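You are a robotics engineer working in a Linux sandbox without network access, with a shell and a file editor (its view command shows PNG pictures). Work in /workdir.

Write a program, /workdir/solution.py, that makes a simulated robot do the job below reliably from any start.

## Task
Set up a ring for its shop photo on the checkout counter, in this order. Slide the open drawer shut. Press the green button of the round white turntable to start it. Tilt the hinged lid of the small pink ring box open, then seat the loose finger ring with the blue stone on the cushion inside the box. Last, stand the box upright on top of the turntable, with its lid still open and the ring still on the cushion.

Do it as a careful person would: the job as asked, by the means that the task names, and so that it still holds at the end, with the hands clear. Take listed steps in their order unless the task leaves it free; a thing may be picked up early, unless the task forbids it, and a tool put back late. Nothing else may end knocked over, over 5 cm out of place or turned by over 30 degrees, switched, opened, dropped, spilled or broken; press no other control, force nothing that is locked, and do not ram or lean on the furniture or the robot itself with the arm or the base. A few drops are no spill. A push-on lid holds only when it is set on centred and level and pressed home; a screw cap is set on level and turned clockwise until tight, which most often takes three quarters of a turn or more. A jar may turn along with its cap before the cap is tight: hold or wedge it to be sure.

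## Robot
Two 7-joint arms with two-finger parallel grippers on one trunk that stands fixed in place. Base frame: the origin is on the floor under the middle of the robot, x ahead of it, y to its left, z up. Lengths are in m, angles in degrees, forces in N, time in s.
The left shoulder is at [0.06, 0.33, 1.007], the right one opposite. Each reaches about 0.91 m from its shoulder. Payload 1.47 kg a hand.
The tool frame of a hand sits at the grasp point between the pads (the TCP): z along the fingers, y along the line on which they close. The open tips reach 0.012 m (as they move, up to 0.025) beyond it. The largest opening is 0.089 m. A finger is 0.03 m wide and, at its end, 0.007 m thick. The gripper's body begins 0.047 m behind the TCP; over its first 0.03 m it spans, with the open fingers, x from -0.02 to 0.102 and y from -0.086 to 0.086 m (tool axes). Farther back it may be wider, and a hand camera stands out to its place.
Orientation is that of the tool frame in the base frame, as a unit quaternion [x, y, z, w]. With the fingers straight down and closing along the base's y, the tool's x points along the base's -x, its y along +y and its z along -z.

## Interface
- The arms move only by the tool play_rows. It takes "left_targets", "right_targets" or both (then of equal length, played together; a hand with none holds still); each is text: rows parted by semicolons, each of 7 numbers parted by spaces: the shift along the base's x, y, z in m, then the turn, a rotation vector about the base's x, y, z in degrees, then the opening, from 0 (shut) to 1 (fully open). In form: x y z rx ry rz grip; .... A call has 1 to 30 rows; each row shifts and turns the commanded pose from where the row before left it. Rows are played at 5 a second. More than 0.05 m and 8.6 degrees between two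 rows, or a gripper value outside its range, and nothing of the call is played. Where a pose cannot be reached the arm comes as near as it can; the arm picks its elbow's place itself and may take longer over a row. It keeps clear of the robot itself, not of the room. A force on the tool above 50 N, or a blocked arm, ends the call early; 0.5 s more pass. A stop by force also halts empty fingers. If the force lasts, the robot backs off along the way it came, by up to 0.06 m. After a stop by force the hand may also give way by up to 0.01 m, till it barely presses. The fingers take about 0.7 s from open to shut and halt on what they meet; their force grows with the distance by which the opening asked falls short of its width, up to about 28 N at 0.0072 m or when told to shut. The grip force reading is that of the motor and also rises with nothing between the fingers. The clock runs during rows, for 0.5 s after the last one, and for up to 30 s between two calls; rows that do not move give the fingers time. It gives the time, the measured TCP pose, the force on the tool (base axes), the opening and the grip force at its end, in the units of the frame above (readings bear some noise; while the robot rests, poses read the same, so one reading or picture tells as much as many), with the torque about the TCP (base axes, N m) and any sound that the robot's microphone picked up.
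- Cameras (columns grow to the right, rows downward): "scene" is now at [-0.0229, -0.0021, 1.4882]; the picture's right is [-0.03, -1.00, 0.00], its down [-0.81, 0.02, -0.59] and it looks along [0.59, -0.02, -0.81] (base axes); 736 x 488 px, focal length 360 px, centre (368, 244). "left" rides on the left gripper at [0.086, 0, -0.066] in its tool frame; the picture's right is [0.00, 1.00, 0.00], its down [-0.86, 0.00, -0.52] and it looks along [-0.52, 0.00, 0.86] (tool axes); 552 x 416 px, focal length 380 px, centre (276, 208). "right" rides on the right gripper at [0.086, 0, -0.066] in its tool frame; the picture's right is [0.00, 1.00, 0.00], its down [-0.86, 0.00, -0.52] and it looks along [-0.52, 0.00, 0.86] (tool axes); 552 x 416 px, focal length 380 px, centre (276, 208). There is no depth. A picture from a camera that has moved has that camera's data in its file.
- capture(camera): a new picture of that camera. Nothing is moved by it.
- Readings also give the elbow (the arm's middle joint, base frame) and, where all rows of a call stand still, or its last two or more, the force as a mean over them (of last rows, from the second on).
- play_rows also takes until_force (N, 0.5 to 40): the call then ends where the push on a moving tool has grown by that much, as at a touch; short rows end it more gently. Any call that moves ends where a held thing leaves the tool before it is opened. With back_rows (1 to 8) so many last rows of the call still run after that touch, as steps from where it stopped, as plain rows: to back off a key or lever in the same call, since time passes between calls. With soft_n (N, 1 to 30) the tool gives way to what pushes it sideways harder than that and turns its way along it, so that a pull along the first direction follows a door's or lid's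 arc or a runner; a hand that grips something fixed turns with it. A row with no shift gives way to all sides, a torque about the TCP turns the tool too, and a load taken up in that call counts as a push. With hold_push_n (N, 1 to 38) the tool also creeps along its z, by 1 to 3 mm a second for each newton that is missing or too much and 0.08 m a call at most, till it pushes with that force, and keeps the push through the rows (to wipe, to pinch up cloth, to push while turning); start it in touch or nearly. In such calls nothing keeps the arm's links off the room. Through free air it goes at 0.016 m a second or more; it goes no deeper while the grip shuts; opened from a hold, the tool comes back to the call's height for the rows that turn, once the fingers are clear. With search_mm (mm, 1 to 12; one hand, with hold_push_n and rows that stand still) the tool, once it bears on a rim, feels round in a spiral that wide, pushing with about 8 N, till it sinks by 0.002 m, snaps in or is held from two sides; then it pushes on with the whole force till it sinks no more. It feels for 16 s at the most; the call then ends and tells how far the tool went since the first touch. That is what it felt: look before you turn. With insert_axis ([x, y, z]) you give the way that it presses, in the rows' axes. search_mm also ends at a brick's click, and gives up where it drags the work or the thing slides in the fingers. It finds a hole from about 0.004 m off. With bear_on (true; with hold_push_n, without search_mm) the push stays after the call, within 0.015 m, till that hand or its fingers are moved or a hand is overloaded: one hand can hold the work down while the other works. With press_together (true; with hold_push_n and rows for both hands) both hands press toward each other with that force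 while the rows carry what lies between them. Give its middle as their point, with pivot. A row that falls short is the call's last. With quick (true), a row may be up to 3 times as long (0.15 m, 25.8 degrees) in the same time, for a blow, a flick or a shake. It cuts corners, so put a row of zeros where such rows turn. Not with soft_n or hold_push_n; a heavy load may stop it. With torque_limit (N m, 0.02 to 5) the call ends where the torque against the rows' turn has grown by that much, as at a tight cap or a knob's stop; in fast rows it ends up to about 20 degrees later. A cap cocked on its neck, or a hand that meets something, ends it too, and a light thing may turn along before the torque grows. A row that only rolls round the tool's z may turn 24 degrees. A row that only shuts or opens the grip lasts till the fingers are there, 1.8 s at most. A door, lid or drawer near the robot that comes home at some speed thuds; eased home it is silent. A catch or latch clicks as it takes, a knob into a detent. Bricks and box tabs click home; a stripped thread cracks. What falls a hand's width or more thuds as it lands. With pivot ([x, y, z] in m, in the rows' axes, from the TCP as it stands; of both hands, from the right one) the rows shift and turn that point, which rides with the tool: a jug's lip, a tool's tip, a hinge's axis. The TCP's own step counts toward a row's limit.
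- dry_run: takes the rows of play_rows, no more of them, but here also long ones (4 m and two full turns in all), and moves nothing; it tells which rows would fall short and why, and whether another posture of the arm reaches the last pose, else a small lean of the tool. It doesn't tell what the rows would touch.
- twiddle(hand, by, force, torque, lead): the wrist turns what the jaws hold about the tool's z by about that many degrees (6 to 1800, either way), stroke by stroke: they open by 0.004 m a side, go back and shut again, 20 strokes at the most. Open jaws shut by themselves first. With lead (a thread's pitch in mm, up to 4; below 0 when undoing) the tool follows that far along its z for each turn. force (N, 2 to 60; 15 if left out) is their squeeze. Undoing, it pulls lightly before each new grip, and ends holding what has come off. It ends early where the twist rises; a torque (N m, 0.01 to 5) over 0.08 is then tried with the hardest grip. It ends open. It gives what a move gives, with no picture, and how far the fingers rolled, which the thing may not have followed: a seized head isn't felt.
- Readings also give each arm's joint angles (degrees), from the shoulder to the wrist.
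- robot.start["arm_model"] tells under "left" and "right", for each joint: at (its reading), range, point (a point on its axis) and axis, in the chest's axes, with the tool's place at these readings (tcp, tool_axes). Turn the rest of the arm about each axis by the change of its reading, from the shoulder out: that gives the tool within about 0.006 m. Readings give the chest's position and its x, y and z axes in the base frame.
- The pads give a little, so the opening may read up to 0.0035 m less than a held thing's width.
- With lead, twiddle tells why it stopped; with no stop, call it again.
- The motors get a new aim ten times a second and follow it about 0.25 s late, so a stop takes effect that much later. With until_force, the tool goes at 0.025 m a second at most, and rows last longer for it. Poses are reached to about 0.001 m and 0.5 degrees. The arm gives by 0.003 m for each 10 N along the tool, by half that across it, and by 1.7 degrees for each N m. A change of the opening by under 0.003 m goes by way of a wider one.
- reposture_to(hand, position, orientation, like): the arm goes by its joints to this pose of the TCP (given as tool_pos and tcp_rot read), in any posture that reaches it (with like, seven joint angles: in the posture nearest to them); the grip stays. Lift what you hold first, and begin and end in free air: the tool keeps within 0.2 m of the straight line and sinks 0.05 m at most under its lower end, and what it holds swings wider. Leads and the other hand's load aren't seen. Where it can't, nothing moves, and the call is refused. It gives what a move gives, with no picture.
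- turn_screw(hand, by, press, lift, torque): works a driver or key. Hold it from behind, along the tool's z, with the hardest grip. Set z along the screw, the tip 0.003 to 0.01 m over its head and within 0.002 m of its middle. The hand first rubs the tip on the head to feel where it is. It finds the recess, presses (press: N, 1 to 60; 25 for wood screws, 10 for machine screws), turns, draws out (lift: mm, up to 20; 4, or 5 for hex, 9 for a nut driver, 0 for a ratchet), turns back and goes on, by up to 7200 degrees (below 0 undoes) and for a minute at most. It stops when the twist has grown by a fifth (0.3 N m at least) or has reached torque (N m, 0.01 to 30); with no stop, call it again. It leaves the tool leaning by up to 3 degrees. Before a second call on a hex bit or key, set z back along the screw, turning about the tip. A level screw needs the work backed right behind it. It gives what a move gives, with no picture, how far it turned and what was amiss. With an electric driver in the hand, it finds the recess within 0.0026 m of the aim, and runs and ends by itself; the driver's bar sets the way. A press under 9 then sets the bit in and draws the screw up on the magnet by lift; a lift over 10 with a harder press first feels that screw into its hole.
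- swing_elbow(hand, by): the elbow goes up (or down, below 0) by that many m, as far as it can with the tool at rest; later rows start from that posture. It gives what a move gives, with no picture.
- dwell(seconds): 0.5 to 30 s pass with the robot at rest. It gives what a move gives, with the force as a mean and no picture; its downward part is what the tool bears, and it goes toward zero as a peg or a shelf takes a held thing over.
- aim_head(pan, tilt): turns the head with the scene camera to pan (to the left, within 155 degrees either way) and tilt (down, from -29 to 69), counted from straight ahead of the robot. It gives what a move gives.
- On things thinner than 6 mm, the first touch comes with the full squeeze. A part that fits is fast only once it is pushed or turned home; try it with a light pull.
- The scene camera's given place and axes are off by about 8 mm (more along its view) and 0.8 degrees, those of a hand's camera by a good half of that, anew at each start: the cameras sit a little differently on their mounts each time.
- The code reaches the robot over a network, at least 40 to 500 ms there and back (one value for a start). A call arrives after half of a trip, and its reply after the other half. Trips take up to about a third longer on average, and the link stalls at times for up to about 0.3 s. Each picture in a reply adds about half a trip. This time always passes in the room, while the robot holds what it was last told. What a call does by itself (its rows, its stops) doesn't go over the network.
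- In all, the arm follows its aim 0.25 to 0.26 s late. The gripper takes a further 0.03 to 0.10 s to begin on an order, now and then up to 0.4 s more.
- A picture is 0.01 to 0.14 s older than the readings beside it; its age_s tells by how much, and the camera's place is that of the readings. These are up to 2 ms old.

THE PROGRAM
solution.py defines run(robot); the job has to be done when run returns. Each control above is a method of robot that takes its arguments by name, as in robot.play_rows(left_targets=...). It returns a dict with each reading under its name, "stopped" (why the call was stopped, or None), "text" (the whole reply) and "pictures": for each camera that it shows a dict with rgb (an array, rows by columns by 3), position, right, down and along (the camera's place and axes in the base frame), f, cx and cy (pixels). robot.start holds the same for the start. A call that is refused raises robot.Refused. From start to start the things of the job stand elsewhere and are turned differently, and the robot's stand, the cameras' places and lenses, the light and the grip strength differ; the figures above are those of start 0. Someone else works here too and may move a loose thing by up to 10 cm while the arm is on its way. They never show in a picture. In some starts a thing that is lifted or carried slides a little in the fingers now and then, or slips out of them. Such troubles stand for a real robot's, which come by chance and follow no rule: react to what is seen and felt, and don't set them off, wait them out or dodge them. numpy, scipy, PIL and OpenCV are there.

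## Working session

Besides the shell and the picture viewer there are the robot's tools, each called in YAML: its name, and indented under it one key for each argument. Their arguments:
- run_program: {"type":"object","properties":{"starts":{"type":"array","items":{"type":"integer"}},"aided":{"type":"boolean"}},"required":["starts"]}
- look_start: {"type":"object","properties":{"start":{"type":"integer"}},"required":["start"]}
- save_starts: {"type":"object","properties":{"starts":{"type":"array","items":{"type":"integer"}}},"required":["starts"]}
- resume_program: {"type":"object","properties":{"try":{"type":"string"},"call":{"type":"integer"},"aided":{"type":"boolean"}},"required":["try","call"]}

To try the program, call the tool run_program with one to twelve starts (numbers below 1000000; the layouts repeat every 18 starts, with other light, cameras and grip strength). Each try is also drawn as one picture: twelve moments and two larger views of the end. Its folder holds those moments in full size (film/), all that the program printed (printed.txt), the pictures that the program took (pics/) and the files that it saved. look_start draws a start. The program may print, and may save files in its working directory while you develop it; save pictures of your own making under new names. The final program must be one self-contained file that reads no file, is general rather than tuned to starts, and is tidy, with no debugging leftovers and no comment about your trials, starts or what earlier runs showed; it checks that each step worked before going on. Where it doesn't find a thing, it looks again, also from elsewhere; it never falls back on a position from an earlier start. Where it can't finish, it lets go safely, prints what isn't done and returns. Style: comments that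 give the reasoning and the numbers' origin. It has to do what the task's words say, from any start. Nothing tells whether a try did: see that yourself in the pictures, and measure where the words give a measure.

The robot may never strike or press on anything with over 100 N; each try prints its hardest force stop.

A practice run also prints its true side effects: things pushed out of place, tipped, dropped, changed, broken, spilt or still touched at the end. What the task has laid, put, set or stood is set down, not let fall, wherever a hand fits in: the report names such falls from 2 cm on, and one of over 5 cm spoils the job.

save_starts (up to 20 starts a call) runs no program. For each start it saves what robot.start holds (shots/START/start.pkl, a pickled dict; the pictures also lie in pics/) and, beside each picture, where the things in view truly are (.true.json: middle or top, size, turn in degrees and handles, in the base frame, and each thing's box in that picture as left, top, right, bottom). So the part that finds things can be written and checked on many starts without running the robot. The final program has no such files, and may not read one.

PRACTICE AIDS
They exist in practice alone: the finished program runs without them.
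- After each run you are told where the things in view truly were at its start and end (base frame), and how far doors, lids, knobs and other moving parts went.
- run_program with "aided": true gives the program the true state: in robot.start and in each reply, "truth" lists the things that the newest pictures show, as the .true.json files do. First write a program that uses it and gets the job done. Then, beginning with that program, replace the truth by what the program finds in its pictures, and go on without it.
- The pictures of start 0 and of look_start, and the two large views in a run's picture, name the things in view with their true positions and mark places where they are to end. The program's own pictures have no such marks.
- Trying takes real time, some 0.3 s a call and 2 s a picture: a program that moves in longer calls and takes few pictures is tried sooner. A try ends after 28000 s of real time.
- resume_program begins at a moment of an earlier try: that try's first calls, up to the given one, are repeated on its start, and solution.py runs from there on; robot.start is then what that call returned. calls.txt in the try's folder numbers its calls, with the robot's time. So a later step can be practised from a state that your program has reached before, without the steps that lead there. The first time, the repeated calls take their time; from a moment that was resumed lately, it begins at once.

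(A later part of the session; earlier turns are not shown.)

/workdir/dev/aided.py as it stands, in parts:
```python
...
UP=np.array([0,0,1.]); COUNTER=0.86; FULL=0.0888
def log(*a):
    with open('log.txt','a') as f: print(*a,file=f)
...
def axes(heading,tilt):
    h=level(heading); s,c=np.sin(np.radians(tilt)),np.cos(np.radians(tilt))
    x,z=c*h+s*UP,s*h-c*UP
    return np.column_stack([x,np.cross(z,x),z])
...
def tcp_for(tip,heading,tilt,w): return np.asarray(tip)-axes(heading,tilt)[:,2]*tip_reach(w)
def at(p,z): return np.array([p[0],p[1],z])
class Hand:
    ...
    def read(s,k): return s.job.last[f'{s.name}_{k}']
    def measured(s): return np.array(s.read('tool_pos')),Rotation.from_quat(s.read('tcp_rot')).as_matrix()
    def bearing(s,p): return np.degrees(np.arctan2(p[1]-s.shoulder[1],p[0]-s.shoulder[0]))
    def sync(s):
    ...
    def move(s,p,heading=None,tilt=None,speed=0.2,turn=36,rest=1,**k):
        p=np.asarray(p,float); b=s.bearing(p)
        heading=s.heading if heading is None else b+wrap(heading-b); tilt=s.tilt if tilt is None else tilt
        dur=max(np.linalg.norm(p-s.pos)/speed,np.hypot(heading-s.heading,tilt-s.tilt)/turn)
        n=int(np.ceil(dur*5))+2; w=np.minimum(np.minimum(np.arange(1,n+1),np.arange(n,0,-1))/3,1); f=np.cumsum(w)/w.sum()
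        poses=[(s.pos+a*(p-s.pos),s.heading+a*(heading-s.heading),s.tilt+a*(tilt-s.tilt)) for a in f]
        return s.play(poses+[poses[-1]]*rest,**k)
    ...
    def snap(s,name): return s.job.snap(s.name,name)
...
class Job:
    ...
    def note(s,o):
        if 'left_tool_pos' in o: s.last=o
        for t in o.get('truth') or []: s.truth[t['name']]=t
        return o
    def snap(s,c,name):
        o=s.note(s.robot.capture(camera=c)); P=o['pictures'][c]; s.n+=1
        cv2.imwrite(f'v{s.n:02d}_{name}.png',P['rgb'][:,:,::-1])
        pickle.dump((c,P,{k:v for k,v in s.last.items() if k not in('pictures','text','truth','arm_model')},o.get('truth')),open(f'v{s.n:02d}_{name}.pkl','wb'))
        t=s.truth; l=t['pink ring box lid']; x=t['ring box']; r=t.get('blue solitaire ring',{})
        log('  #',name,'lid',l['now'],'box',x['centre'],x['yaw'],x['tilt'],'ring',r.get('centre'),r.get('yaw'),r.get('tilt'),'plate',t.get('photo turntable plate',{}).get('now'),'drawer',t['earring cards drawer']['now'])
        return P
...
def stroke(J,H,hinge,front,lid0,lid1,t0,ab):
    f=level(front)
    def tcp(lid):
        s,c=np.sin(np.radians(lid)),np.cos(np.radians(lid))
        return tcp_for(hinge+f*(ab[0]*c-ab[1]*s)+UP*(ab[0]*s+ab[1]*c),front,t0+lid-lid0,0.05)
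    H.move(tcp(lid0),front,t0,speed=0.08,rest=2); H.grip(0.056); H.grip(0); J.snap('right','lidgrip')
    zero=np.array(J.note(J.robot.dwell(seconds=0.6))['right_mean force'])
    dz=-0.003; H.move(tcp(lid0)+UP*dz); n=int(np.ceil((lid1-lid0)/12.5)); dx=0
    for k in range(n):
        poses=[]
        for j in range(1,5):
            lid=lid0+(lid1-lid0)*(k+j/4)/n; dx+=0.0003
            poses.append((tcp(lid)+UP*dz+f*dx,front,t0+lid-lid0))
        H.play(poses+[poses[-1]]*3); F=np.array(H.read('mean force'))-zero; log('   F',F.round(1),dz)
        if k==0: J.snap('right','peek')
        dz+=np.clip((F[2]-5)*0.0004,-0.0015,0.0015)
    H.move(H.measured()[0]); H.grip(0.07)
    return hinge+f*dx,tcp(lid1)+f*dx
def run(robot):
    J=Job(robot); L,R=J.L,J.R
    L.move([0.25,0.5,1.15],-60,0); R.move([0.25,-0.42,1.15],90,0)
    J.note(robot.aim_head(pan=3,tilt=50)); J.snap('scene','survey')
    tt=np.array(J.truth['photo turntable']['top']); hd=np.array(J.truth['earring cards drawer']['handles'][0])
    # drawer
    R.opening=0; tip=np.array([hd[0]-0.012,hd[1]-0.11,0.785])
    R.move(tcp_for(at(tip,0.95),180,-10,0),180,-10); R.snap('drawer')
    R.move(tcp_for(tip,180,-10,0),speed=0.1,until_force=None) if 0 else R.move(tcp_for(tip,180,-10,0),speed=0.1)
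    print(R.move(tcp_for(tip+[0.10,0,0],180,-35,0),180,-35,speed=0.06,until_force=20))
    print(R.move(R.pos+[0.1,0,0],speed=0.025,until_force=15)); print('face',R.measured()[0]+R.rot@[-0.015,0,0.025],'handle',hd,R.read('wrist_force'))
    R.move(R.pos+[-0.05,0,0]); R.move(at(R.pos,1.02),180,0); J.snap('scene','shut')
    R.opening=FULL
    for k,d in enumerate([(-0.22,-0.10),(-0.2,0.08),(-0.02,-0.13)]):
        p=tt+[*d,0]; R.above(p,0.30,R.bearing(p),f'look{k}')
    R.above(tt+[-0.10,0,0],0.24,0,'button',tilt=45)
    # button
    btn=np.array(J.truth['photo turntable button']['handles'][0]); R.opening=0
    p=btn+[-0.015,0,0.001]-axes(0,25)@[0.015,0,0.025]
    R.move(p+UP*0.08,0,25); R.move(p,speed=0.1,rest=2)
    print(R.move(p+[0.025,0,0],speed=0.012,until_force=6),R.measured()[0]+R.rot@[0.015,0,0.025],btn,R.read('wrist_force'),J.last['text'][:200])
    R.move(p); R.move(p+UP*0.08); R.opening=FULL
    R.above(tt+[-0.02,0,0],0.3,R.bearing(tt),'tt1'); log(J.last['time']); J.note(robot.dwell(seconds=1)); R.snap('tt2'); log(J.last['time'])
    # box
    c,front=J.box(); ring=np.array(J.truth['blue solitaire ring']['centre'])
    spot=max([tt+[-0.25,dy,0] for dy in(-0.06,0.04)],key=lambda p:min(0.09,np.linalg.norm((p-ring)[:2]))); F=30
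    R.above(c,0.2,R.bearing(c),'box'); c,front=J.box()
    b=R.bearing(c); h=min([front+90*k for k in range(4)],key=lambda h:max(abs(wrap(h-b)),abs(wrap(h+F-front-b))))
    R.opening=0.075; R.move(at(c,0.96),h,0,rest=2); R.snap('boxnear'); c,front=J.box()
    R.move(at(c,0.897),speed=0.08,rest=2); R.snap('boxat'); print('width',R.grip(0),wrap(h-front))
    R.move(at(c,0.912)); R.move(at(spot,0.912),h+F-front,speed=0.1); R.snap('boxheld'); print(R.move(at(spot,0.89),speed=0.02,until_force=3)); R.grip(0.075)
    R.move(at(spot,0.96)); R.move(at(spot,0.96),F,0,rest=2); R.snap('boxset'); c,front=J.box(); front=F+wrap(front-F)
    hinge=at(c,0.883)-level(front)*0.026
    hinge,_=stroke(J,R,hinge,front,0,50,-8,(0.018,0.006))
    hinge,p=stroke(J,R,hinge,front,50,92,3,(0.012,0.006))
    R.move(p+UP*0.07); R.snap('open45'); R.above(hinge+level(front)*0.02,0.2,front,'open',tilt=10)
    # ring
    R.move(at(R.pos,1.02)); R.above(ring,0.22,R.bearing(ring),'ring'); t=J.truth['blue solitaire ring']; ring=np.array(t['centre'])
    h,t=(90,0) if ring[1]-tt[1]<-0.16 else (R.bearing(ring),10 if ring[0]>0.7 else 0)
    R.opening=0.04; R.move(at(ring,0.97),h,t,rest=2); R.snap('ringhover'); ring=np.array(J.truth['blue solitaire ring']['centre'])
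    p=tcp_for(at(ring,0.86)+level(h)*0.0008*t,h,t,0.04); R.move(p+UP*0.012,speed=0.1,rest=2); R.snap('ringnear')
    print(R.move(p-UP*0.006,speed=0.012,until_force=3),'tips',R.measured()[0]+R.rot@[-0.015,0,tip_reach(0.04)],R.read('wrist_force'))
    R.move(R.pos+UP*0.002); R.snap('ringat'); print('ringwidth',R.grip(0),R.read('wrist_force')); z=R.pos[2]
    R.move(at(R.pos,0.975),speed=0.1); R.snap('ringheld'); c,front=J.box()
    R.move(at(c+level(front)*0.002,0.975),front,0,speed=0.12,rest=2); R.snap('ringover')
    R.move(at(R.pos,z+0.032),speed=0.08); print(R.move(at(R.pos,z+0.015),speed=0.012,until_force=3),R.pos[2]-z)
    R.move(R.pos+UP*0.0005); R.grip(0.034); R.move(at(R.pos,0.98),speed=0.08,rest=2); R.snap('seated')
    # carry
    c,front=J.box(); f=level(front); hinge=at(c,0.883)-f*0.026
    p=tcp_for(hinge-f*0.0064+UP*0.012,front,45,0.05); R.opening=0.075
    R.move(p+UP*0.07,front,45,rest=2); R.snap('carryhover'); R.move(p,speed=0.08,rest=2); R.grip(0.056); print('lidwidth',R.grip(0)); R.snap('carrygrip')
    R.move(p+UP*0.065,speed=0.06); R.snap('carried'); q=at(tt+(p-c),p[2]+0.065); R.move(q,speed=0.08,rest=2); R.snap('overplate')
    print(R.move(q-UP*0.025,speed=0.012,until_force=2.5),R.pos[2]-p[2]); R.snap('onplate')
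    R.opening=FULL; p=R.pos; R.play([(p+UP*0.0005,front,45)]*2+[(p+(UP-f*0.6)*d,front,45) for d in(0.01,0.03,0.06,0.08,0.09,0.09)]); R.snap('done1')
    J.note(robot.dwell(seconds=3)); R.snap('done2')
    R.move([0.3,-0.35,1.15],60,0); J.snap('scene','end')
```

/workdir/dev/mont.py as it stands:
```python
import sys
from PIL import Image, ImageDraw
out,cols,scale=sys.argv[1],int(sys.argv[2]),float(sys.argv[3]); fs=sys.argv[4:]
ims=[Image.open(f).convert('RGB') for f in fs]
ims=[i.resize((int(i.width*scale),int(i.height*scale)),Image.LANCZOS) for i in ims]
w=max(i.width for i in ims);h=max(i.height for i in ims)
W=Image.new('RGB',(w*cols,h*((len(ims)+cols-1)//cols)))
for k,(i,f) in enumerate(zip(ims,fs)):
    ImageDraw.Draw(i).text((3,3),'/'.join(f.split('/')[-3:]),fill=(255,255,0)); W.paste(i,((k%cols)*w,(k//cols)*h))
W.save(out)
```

View /workdir/pics/m.png

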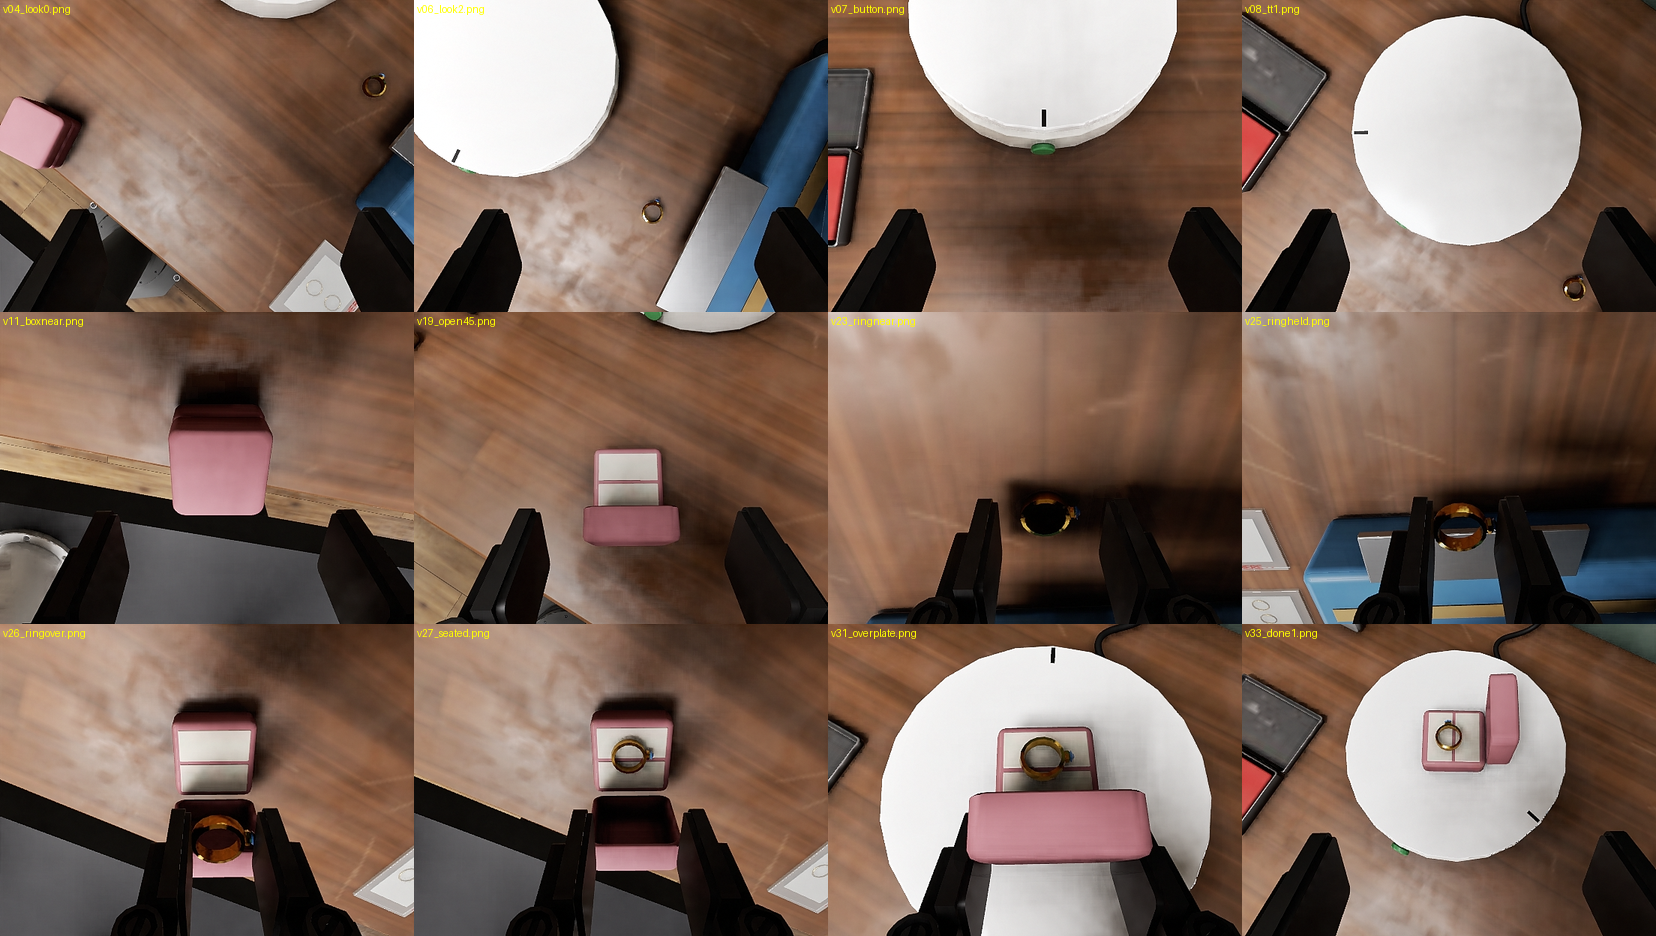

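```bash
cd /workdir/runs/007_start1; grep -E '^right' log.txt | sed -E 's/^right ([0-9.]+) \[[^]]*\] (h[-0-9]+ t[-0-9]+) err (\[[^]]*\]) ([0-9.]+) F \[[^]]*\] w [0-9.]+ (\[[^]]*\]).*/\1 \2 \3 \4 \5/' | tr -s ' ' | awk '{k=$2 $3; if(k!=p) print; p=k}' | sed -n '5,60p'
```

```text
39.4 h40 t31 [ 1.7 0.3 -0.3] 0.4 [ 17 -24 21 136 16 37 -12]
42.4 h51 t31 [0.4 1.7 2.8] 0.5 [ 19 6 34 108 -6 36 4]
45.7 h27 t31 [ 0.6 -1.2 2.4] 0.4 [ 6 7 21 106 -4 37 3]
48.9 h0 t45 [ 0.9 -0.5 -0. ] 0.3 [ 33 13 22 110 -62 45 95]
51.0 h0 t25 [ 1.3 -0.1 1.1] 0.3 [ 26 22 26 95 -35 53 68]
57.5 h-0 t25 [ 0.1 -0.4 0.8] 0.2 [ 28 27 22 100 -42 44 75]
61.9 h35 t31 [ 0.5 -1.2 -0.6] 0.2 [ 9 23 34 88 -20 43 13]
67.4 h58 t31 [-0.3 0.4 2.1] 0.3 [ 13 -10 45 138 18 18 -13]
70.8 h13 t0 [ 0.1 0.1 -0.3] 0.2 [ 13 25 54 96 -21 70 59]
79.4 h30 t0 [ 0.8 0.8 -1.2] 0.3 [ -5 21 57 111 -20 59 30]
83.1 h30 t-0 [-1. 0.2 0.1] 0.2 [ -5 22 56 112 -21 57 31]
86.5 h30 t0 [-1.1 -0.2 -0.2] 0.2 [ -7 16 58 107 -15 66 27]
89.0 h30 t-8 [-1.6 0. -0. ] 0.2 [ -1 26 54 103 -19 70 29]
96.8 h30 t4 [-0.2 1.4 2.5] 0.1 [-10 14 60 118 -17 52 29]
99.2 h30 t17 [0. 1.7 2.2] 0.2 [-16 0 63 131 -9 33 25]
101.2 h30 t30 [0.2 1. 2. ] 0.2 [-13 -10 61 143 -3 14 23]
103.3 h30 t42 [-0.4 0.6 2.5] 0.3 [-22 -18 72 153 -7 -7 31]
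108.6 h30 t3 [-0.9 -0.2 0.5] 0.1 [ -8 11 58 118 -13 54 26]
116.3 h30 t14 [-1. 1.6 3.1] 0.4 [-11 -1 59 130 -6 37 22]
118.7 h30 t24 [-0.8 0.8 2.7] 0.4 [-11 -10 60 140 2 22 18]
120.8 h30 t34 [-0.6 0.6 3. ] 0.4 [-12 -14 63 150 1 5 22]
122.9 h30 t45 [-0.9 0.7 3. ] 0.2 [-25 -20 77 156 0 -13 29]
130.1 h30 t10 [-0.7 0.1 0.5] 0.2 [ 3 4 45 116 -7 52 22]
135.0 h24 t31 [-2.3 2.6 -1.1] 0.4 [ -7 0 32 128 -1 21 2]
138.9 h90 t0 [-1.3 -0.2 0.3] 0.3 [ 1 29 32 82 -15 73 -56]
145.7 h90 t-0 [ 0.9 -0.1 0.3] 0.1 [ -1 33 32 90 -19 62 -54]
153.2 h30 t0 [ 0.6 -1.4 -0.4] 0.4 [ 16 13 33 102 -8 67 20]
166.1 h30 t45 [ 1. -1.1 0.2] 0.1 [ 7 -23 42 153 -12 2 33]
193.0 h60 t0 [-1.9 -1.7 0.8] 0.2 [-127 53 154 120 -22 109 -31]
```

```bash
cd /workdir; python3 - <<'E'
s=open('dev/aided.py').read()
s=s.replace("""    def bearing(s,p)""","""    def stretch(s,p,h,t):
        z=axes(h,t)[:,2]; d=p-0.247*z-s.shoulder; a=d@z
        return np.hypot(np.sqrt(d@d-a*a)-0.076,a)
    def bearing(s,p)""")
s=s.replace("""    hinge,_=stroke(J,R,hinge,front,0,50,-8,(0.018,0.006))
    hinge,p=stroke(J,R,hinge,front,50,92,3,(0.012,0.006))""","""    t0=next(t for t in range(-22,10,2) if R.stretch(at(c,0.912),front,t)<0.615); print('t0',t0)
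    hinge,_=stroke(J,R,hinge,front,0,58,t0,(0.018,0.008))
    R.move(R.pos+UP*0.06,front,10,rest=2); R.snap('half'); lid=J.truth['pink ring box lid']['now']; print('half',lid)
    hinge,p=stroke(J,R,hinge,front,lid,97,max(t0,-10),(0.014,0.008))""")
s=s.replace("""p=tcp_for(hinge-f*0.0064+UP*0.012,front,45,0.05); R.opening=0.075
    R.move(p+UP*0.07,front,45,rest=2)""","""ct=next(t for t in range(14,60,2) if R.stretch(tcp_for(at(tt,0.96)-f*0.036,front,t,0.05),front,t)<0.615); print('carry tilt',ct)
    p=tcp_for(hinge-f*0.010+UP*0.014,front,ct,0.05); R.opening=0.075
    R.move(p+UP*0.07,front,ct,rest=2)""")
s=s.replace("front,45)]*2+[(p+(UP-f*0.6)*d,front,45)","front,ct)]*2+[(p+(UP-f*0.4)*d,front,ct)")
s=s.replace("print(R.move(","log(R.move(").replace("R.snap('drawer')","pass").replace("; J.note(robot.dwell(seconds=1)); R.snap('tt2'); log(J.last['time'])","").replace("J.note(robot.dwell(seconds=3)); R.snap('done2')","pass").replace("; R.snap('ringat')","").replace("; J.snap('right','lidgrip')","")
s=s.replace("if k==0: J.snap","if k==0 and lid0==0: J.snap").replace("print('face'","log('face'")
open('dev/aided.py','w').write(s)
E
cp dev/aided.py solution.py
```

```text
(no output)
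```

run_program:
  starts: [11,6,16,10]
  aided: true

```text
start 11: the program ran to its end; ended at 226 s after 107 calls; force stops 0; side effects: none; picture: runs/008_start11/film.png
truly, at the start (base frame, m): earring cards drawer middle [0.562, 0.047, 0.739], slid to 0.12 (shut 0.0, open 0.338); photo turntable button middle [0.717, 0.05, 0.88], slid to -0.0 (shut 0.0, open 0.002); pink ring box lid middle [0.565, -0.131, 0.895], turned to -0.0 degrees (shut 0.0, open 95.0); blue solitaire ring middle [0.638, -0.103, 0.863], turned 82.0 degrees; pink ring box cushion top [0.565, -0.131, 0.882], turned -70.0 degrees; ring box middle [0.565, -0.131, 0.871], turned -70.0 degrees; photo turntable top [0.82, 0.05, 0.91], turned -90.0 degrees; rubber stamp middle [0.59, 0.25, 0.899], turned -90.0 degrees; earring sleeve middle [0.56, -0.23, 0.862], turned -90.0 degrees; flower earring card middle [0.45, 0.14, 0.742], turned -90.0 degrees; stud earring card middle [0.45, 0.202, 0.742], turned -90.0 degrees; earring sleeve middle [0.56, -0.33, 0.862], turned -90.0 degrees; kite earring card middle [0.45, 0.078, 0.742], turned -90.0 degrees; two-bead earring card middle [0.45, 0.264, 0.742], turned -90.0 degrees; blank gift card middle [0.59, 0.39, 0.86], turned -90.0 degrees; star earring card middle [0.52, 0.14, 0.742], turned -90.0 degrees
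truly, at the end (base frame, m): earring cards drawer middle [0.682, 0.047, 0.739], slid to -0.0 (shut 0.0, open 0.338); photo turntable button middle [0.719, 0.05, 0.88], slid to -0.0 (shut 0.0, open 0.002); pink ring box lid middle [0.788, 0.03, 0.959], turned to 91.9 degrees (shut 0.0, open 95.0); blue solitaire ring middle [0.825, 0.051, 0.935], turned 93.0 degrees; ring box middle [0.82, 0.051, 0.921], turned 122.0 degrees; earring sleeve middle [0.56, -0.33, 0.862], turned -90.0 degrees; earring sleeve middle [0.56, -0.23, 0.862], turned -90.0 degrees
truly, parts that move: earring cards drawer slides from 0 (shut) to 338 (open) mm: 120 at the start, -0 to 120 on the way, -0 at the end; photo turntable button slides from 0 (shut) to 2 (open) mm: -0 at the start, -0 to 0.8 on the way, -0 at the end; pink ring box lid turns from 0 (shut) to 95 (open) degrees: -0 at the start, -0 to 95 on the way, 91.9 at the end; photo turntable plate turns from 0 (shut) to 360 (open) degrees: -0 at the start, -0 to 7248.8 on the way, 7248.8 at the end; bag sealer arm turns from 24 (shut) to -1 (open) degrees: 24 at the start, 24 to 24 on the way, 24 at the end
width 0.0519 -90.0
t0 -14
half 53.2
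ringwidth 0.0219 [0.0, -0.2, 0.0]
carry tilt 36
lidwidth 0.0501

start 6: the program ran to its end; ended at 193 s after 107 calls; force stops 0; side effects: none; picture: runs/008_start6/film.png
truly, at the start (base frame, m): earring cards drawer middle [0.412, 0.047, 0.739], slid to 0.12 (shut 0.0, open 0.338); photo turntable button middle [0.567, 0.05, 0.88], slid to -0.0 (shut 0.0, open 0.002); pink ring box lid middle [0.465, 0.009, 0.895], turned to -0.0 degrees (shut 0.0, open 95.0); blue solitaire ring middle [0.74, -0.099, 0.863], turned -120.0 degrees; pink ring box cushion top [0.465, 0.009, 0.882], turned -130.0 degrees; ring box middle [0.465, 0.009, 0.871], turned -130.0 degrees; photo turntable top [0.67, 0.05, 0.91], turned -90.0 degrees; rubber stamp middle [0.44, 0.25, 0.899], turned -90.0 degrees; earring sleeve middle [0.41, -0.23, 0.862], turned -90.0 degrees; bag sealer arm middle [0.625, -0.23, 0.996], turned to 24.0 degrees (shut 24.0, open -1.0); ink pad middle [0.57, 0.25, 0.868], turned -90.0 degrees; earring sleeve middle [0.41, -0.33, 0.862], turned -90.0 degrees; blank gift card middle [0.44, 0.39, 0.86], turned -90.0 degrees; star earring card middle [0.37, 0.14, 0.742], turned -90.0 degrees; kite earring card middle [0.37, 0.202, 0.742], turned -90.0 degrees; flower earring card middle [0.3, 0.14, 0.742], turned -90.0 degrees
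truly, at the end (base frame, m): earring cards drawer middle [0.532, 0.047, 0.739], slid to -0.0 (shut 0.0, open 0.338); photo turntable button middle [0.57, 0.051, 0.88], slid to -0.0 (shut 0.0, open 0.002); pink ring box lid middle [0.642, 0.078, 0.958], turned to 94.8 degrees (shut 0.0, open 95.0); pink ring box cushion top [0.672, 0.052, 0.932], turned 49.0 degrees; ring box middle [0.672, 0.052, 0.921], turned 49.0 degrees; photo turntable top [0.673, 0.05, 0.91], turned 103.0 degrees; earring sleeve middle [0.41, -0.33, 0.862], turned -90.0 degrees; earring sleeve middle [0.41, -0.23, 0.862], turned -90.0 degrees; kraft gift bag middle [0.51, 0.57, 0.924]; blank gift card middle [0.44, 0.39, 0.86], turned -90.0 degrees; bag sealer arm middle [0.625, -0.23, 0.996], turned to 24.0 degrees (shut 24.0, open -1.0); rubber stamp middle [0.44, 0.25, 0.899], turned -90.0 degrees; card reader cancel key middle [0.376, -0.704, 0.885], slid to -0.0 (shut 0.0, open 0.002)
truly, parts that move: earring cards drawer slides from 0 (shut) to 338 (open) mm: 120 at the start, -0 to 120 on the way, -0 at the end; photo turntable button slides from 0 (shut) to 2 (open) mm: -0 at the start, -0 to 0.8 on the way, -0 at the end; pink ring box lid turns from 0 (shut) to 95 (open) degrees: -0 at the start, -0 to 95 on the way, 94.8 at the end; bag sealer arm turns from 24 (shut) to -1 (open) degrees: 24 at the start, 24 to 24 on the way, 24 at the end; card reader five key slides from 0 (shut) to 2 (open) mm: -0 at the start, -0 to -0 on the way, -0 at the end; photo turntable plate turns from 0 (shut) to 360 (open) degrees: -0 at the start, -0 to 6113.8 on the way, 6113.8 at the end; card reader cancel key slides from 0 (shut) to 2 (open) mm: -0 at the start, -0 to -0 on the way, -0 at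 the end
width 0.0517 -90.0
t0 -22
half 55.4
ringwidth 0.0216 [0.2, 0.2, 0.9]
carry tilt 14
lidwidth 0.0498

start 16: the program ran to its end; ended at 205 s after 107 calls; force stops 0; side effects: none; picture: runs/008_start16/film.png
truly, at the start (base frame, m): earring cards drawer middle [0.462, 0.047, 0.739], slid to 0.12 (shut 0.0, open 0.338); photo turntable button middle [0.617, 0.05, 0.88], slid to -0.0 (shut 0.0, open 0.002); pink ring box lid middle [0.575, 0.098, 0.895], turned to -0.0 degrees (shut 0.0, open 95.0); blue solitaire ring middle [0.492, 0.042, 0.863], turned -146.0 degrees; pink ring box cushion top [0.575, 0.098, 0.882], turned 12.0 degrees; ring box middle [0.575, 0.098, 0.871], turned 12.0 degrees; photo turntable top [0.72, 0.05, 0.91], turned -90.0 degrees; rubber stamp middle [0.49, 0.25, 0.899], turned -90.0 degrees; blank gift card middle [0.49, 0.39, 0.86], turned -90.0 degrees; earring sleeve middle [0.46, -0.23, 0.862], turned -90.0 degrees; ink pad middle [0.62, 0.25, 0.868], turned -90.0 degrees; earring sleeve middle [0.46, -0.33, 0.862], turned -90.0 degrees; two-bead earring card middle [0.35, 0.264, 0.742], turned -90.0 degrees; three-bead earring card middle [0.42, 0.264, 0.742], turned -90.0 degrees; stud earring card middle [0.35, 0.202, 0.742], turned -90.0 degrees; kite earring card middle [0.42, 0.202, 0.742], turned -90.0 degrees
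truly, at the end (base frame, m): earring cards drawer middle [0.582, 0.047, 0.739], slid to -0.0 (shut 0.0, open 0.338); pink ring box lid middle [0.68, 0.056, 0.958], turned to 94.6 degrees (shut 0.0, open 95.0); blue solitaire ring middle [0.492, 0.043, 0.863], turned -145.0 degrees; ring box middle [0.72, 0.05, 0.921], turned 82.0 degrees; earring sleeve middle [0.46, -0.33, 0.862], turned -90.0 degrees; earring sleeve middle [0.46, -0.23, 0.862], turned -90.0 degrees; blank gift card middle [0.49, 0.39, 0.86], turned -90.0 degrees; kraft gift bag middle [0.56, 0.57, 0.924]; bag sealer arm middle [0.675, -0.23, 0.996], turned to 24.0 degrees (shut 24.0, open -1.0); rubber stamp middle [0.49, 0.25, 0.899], turned -90.0 degrees
truly, parts that move: earring cards drawer slides from 0 (shut) to 338 (open) mm: 120 at the start, -0 to 120 on the way, -0 at the end; photo turntable button slides from 0 (shut) to 2 (open) mm: -0 at the start, -0 to 1.1 on the way, -0 at the end; pink ring box lid turns from 0 (shut) to 95 (open) degrees: -0 at the start, -0 to 95 on the way, 94.6 at the end; card reader cancel key slides from 0 (shut) to 2 (open) mm: -0 at the start, -0 to -0 on the way, -0 at the end; card reader five key slides from 0 (shut) to 2 (open) mm: -0 at the start, -0 to -0 on the way, -0 at the end; card reader enter key slides from 0 (shut) to 2 (open) mm: -0 at the start, -0 to -0 on the way, -0 at the end; photo turntable plate turns from 0 (shut) to 360 (open) degrees: -0 at the start, -0 to 6514.7 on the way, 6514.7 at the end; bag sealer arm turns from 24 (shut) to -1 (open) degrees: 24 at the start, 24 to 24 on the way, 24 at the end
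width 0.0519 90.0
t0 -22
half 57.2
ringwidth 0.0001 [0.7, 0.4, 0.2]
carry tilt 16
lidwidth 0.05

start 10: the program ran to its end; ended at 189 s after 107 calls; force stops 0; side effects: none; picture: runs/008_start10/film.png
truly, at the start (base frame, m): earring cards drawer middle [0.462, 0.047, 0.739], slid to 0.12 (shut 0.0, open 0.338); photo turntable button middle [0.617, 0.05, 0.88], slid to -0.0 (shut 0.0, open 0.002); pink ring box lid middle [0.474, 0.052, 0.895], turned to -0.0 degrees (shut 0.0, open 95.0); blue solitaire ring middle [0.51, -0.146, 0.863], turned 167.0 degrees; pink ring box cushion top [0.474, 0.052, 0.882], turned 116.0 degrees; ring box middle [0.474, 0.052, 0.871], turned 116.0 degrees; photo turntable top [0.72, 0.05, 0.91], turned -90.0 degrees; rubber stamp middle [0.49, 0.25, 0.899], turned -90.0 degrees; earring sleeve middle [0.46, -0.23, 0.862], turned -90.0 degrees; bag sealer arm middle [0.675, -0.23, 0.996], turned to 24.0 degrees (shut 24.0, open -1.0); ink pad middle [0.62, 0.25, 0.868], turned -90.0 degrees; earring sleeve middle [0.46, -0.33, 0.862], turned -90.0 degrees; blank gift card middle [0.49, 0.39, 0.86], turned -90.0 degrees; flower earring card middle [0.35, 0.14, 0.742], turned -90.0 degrees; star earring card middle [0.42, 0.14, 0.742], turned -90.0 degrees; stud earring card middle [0.35, 0.202, 0.742], turned -90.0 degrees
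truly, at the end (base frame, m): earring cards drawer middle [0.582, 0.047, 0.739], slid to -0.0 (shut 0.0, open 0.338); photo turntable button middle [0.619, 0.05, 0.88], slid to -0.0 (shut 0.0, open 0.002); pink ring box lid middle [0.688, 0.077, 0.958], turned to 94.5 degrees (shut 0.0, open 95.0); blue solitaire ring middle [0.721, 0.053, 0.935], turned 41.0 degrees; pink ring box cushion top [0.721, 0.054, 0.932], turned 55.0 degrees; ring box middle [0.721, 0.054, 0.921], turned 55.0 degrees; photo turntable top [0.722, 0.05, 0.91], turned -53.0 degrees; earring sleeve middle [0.46, -0.33, 0.862], turned -90.0 degrees; earring sleeve middle [0.46, -0.23, 0.862], turned -90.0 degrees; blank gift card middle [0.49, 0.39, 0.86], turned -90.0 degrees; kraft gift bag middle [0.56, 0.57, 0.924]; bag sealer arm middle [0.675, -0.23, 0.996], turned to 24.0 degrees (shut 24.0, open -1.0); rubber stamp middle [0.49, 0.25, 0.899], turned -90.0 degrees
truly, parts that move: earring cards drawer slides from 0 (shut) to 338 (open) mm: 120 at the start, -0 to 120 on the way, -0 at the end; photo turntable button slides from 0 (shut) to 2 (open) mm: -0 at the start, -0 to 0.2 on the way, -0 at the end; pink ring box lid turns from 0 (shut) to 95 (open) degrees: -0 at the start, -0 to 95 on the way, 94.5 at the end; bag sealer arm turns from 24 (shut) to -1 (open) degrees: 24 at the start, 24 to 24 on the way, 24 at the end; card reader cancel key slides from 0 (shut) to 2 (open) mm: -0 at the start, -0 to -0 on the way, -0 at the end; card reader five key slides from 0 (shut) to 2 (open) mm: -0 at the start, -0 to -0 on the way, -0 at the end; card reader enter key slides from 0 (shut) to 2 (open) mm: -0 at the start, -0 to -0 on the way, -0 at the end; photo turntable plate turns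 from 0 (shut) to 360 (open) degrees: -0 at the start, -0 to 5953.2 on the way, 5953.2 at the end
width 0.0497 0.0
t0 -22
half 57.7
ringwidth 0.0211 [0.1, 0.4, 0.2]
carry tilt 16
lidwidth 0.0501
```

```bash
cd /workdir; ls runs
```

```text
002_start1
003_start0
004_start0
005_start0
006_start0
007_start1
008_start10
008_start11
008_start16
008_start6
```

```bash
cd /workdir/runs; sh(){ sed -E 's/stopped in row ([0-9]+).*: the force on the tool changed.*/TOUCH \1/; s/ +/ /g; s/ drawer -0.0//' | cut -c1-165; }; echo 16; grep -A9 '# ringhover' 008_start16/log.txt | sh; echo 6;  grep -E '# (ringheld|ringover|seated|carried|onplate|done1|end)' 008_start6/log.txt | sh; echo 11; grep -A14 '# onplate' 008_start11/log.txt | sh; grep -h -B1 -A1 '^stopped.*\] \[0.[567].*time' 008_*/log.txt | grep ^stopped | sed -E 's/.*tool got//' | cut -c1-100
```

```text
16
 # ringhover lid 94.9 box [0.481, -0.004, 0.871] 120.0 0 ring [0.492, 0.043, 0.863] -145.0 0 plate 4369.9
right 154.9 [0.4944 0.043 0.9054] h41 t0 err [2.4 0. 9.5] 0.7 F [0.2, -2.4, 12.0] w 0.0407 [ 24 24 20 97 -10 60 6] 
 # ringnear lid 94.9 box [0.481, -0.004, 0.873] 120.0 5 ring [0.492, 0.043, 0.863] -145.0 0 plate 4503.1
right 157.0 [0.4967 0.043 0.9054] h41 t0 err [ 4.7 0. 27.5] 1.1 F [-0.6, 1.0, 1.9] w 0.0399 [ 24 24 20 97 -10 60 7] TOUCH 4
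TOUCH 4
right 158.6 [0.4971 0.0423 0.9069] h41 t0 err [ 0.4 -0.7 -0.5] 0.4 F [-1.0, 0.4, -1.1] w 0.0399 [23 24 20 97 -9 60 6] 
right 160.1 [0.4971 0.0424 0.9071] h41 t0 err [ 0.4 -0.6 -0.3] 0.4 F [0.7, 0.4, 0.2] w 0.0001 [23 24 20 97 -9 60 6] 
right 162.3 [0.4962 0.0431 0.9737] h41 t0 err [-0.5 0.1 -1.3] 0.3 F [0.1, -0.3, -0.2] w 0.0001 [23 21 21 90 -8 70 5] 
 # ringheld lid 95.0 box [0.482, -0.004, 0.871] 120.0 0 ring [0.492, 0.043, 0.863] -145.0 0 plate 4838.8
right 165.0 [ 0.4845 -0.0025 0.9742] h30 t0 err [ 0.8 0.5 -0.8] 0.5 F [0.7, -0.1, 0.5] w 0.0001 [ 20 13 19 100 -4 68 11] 
6
 # ringheld lid 94.8 box [0.432, -0.005, 0.871] 120.0 0 ring [0.737, -0.098, 0.949] -111.0 1 plate 4521.2
 # ringover lid 94.8 box [0.432, -0.005, 0.871] 120.0 0 ring [0.425, -0.008, 0.951] -100.0 10 plate 4732.2
 # seated lid 94.9 box [0.432, -0.005, 0.871] 120.0 0 ring [0.424, -0.007, 0.885] -102.0 0 plate 5175.8
 # carried lid 95.0 box [0.432, -0.005, 0.936] 120.0 0 ring [0.424, -0.007, 0.95] -102.0 0 plate 5657.8
 # onplate lid 94.8 box [0.672, 0.05, 0.921] 120.0 0 ring [0.664, 0.048, 0.935] -102.0 0 plate 5999.5
 # done1 lid 94.7 box [0.672, 0.048, 0.921] -150.0 0 ring [0.675, 0.04, 0.935] -12.0 0 plate 6113.8
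 # end lid 94.8 box [0.673, 0.052, 0.921] 40.0 0 ring [0.669, 0.059, 0.935] 178.0 0 plate 6113.8
11
 # onplate lid 91.7 box [0.821, 0.051, 0.921] 120.0 0 ring [0.825, 0.051, 0.935] 91.0 0 plate 7110.8
right 219.8 [0.7458 0.0087 1.0547] h30 t36 err [-0.5 0.9 0.1] 0.3 F [0.0, 0.0, 0.2] w 0.0887 [ 52 41 -41 68 40 46 -23] 
 # done1 lid 91.8 box [0.821, 0.049, 0.921] -136.0 0 ring [0.82, 0.053, 0.935] -165.0 0 plate 7248.8
right 225.1 [ 0.2988 -0.3507 1.1494] h60 t0 err [-1.2 -0.7 -0.6] 0.3 F [0.0, -0.5, 0.0] w 0.0887 [ 54 -54 -27 120 -22 109 -30] 
 # end lid 91.9 box [0.821, 0.051, 0.921] 101.0 0 ring [0.825, 0.05, 0.935] 72.0 0 plate 7248.8
 [0.61714779 0.05037967 0.88176386] [0.615 0.05  0.88 ] [-1.0, 0.4, -0.3] time: 53.1
 [0.71704799 0.05141978 0.8817639 ] [0.715 0.05  0.88 ] [-1.7, 1.4, 0.0] time: 60.0
 [0.61694815 0.04999776 0.88146394] [0.615 0.05  0.88 ] [-1.2, 0.6, -0.6] time: 56.4
 [0.56851236 0.05156747 0.88136584] [0.565 0.05  0.88 ] [-0.9, 0.6, -0.2] time: 53.7
```

```bash
cd /workdir/runs; python3 ../dev/mont.py ../pics/m.png 4 0.62 008_start16/v*_ringhover.png 008_start16/v*_ringnear.png 008_start6/v*_ringnear.png 008_start6/v*_done1.png 008_start11/v*_end.png 008_start6/v*_end.png  008_start10/v*_shut.png 008_start10/v*_half.png
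```

```text
(no output)
```

View /workdir/pics/m.png

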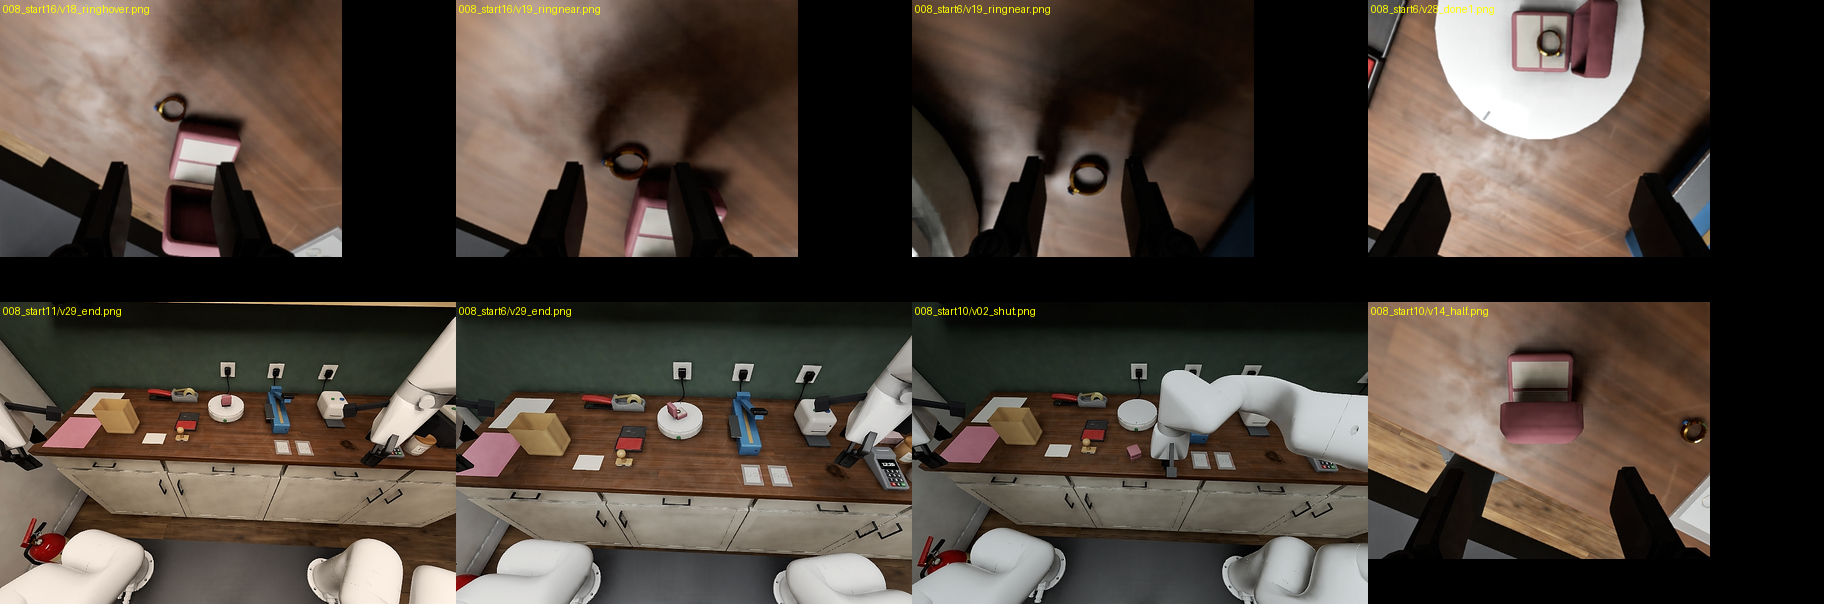

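```bash
cd /workdir; cat > dev/data.py <<'E'
import pickle,glob,numpy as np
def load(pat):
    out=[]
    for f in sorted(glob.glob(pat)):
        c,P,last,tr=pickle.load(open(f,'rb')); out.append(dict(f=f,cam=c,P=P,last=last,T={t['name']:t for t in tr or []}))
    return out
E
python3 - <<'E'
import sys; sys.path.insert(0,'dev')
from data import *; import cv2
from scipy.spatial.transform import Rotation as Rot
D=load('runs/007_start1/v*.pkl')
for d in D[3:30:6]:
    R=Rot.from_quat(d['last']['right_tcp_rot']).as_matrix(); P=d['P']
    print((R.T@(P['position']-d['last']['right_tool_pos'])).round(4),(R.T@P['along']).round(3),(R.T@P['right']).round(3),P['age_s'])
rows=[]
for f in ['007_start1/v*look2','008_start11/v*look2','008_start10/v*look1','008_start16/v*boxnear','008_start6/v*_open']:
    P=load(f'runs/{f}.pkl')[0]['P']; im=cv2.GaussianBlur(P['rgb'].astype('f4'),(0,0),1)+6
    a=np.log(im[...,0]/im[...,1]); b=np.log(im[...,2]/im[...,1])
    H=np.histogram2d(b.ravel(),a.ravel(),bins=[104,138],range=[[-.6,.6],[-.5,1.1]])[0][::-1]
    H=cv2.applyColorMap((np.log1p(H)/9*255).clip(0,255).astype('u1'),cv2.COLORMAP_INFERNO); H=cv2.resize(H,(552,416),interpolation=0)
    cv2.line(H,(0,208),(552,208),(255,255,255)); cv2.line(H,(172,0),(172,416),(255,255,255))
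    pk=b+0.6*a; pk-=np.median(pk[(a>.2)&(b<-.05)])
    rows.append(np.vstack([P['rgb'][:,:,::-1],H,cv2.applyColorMap((128+pk*300).clip(0,255).astype('u1'),cv2.COLORMAP_JET)]))
cv2.imwrite('pics/m.png',cv2.resize(np.hstack(rows),None,fx=.6,fy=.6,interpolation=cv2.INTER_AREA))
E
```

```text
[ 0.0868 -0.0013 -0.0659] [-0.516  0.001  0.856] [ 0.002  1.    -0.001] 0.03
[ 0.0872 -0.0009 -0.0651] [-0.518  0.002  0.855] [ 0.003  1.    -0.001] 0.017
[ 0.0872 -0.0013 -0.0659] [-0.518  0.002  0.855] [ 0.003  1.    -0.001] 0.02
[ 0.0878 -0.0003 -0.0656] [-0.518  0.001  0.855] [ 0.001  1.    -0.001] 0.029
[ 0.0867 -0.0012 -0.0652] [-0.518  0.001  0.855] [ 0.002  1.    -0.   ] 0.03
```

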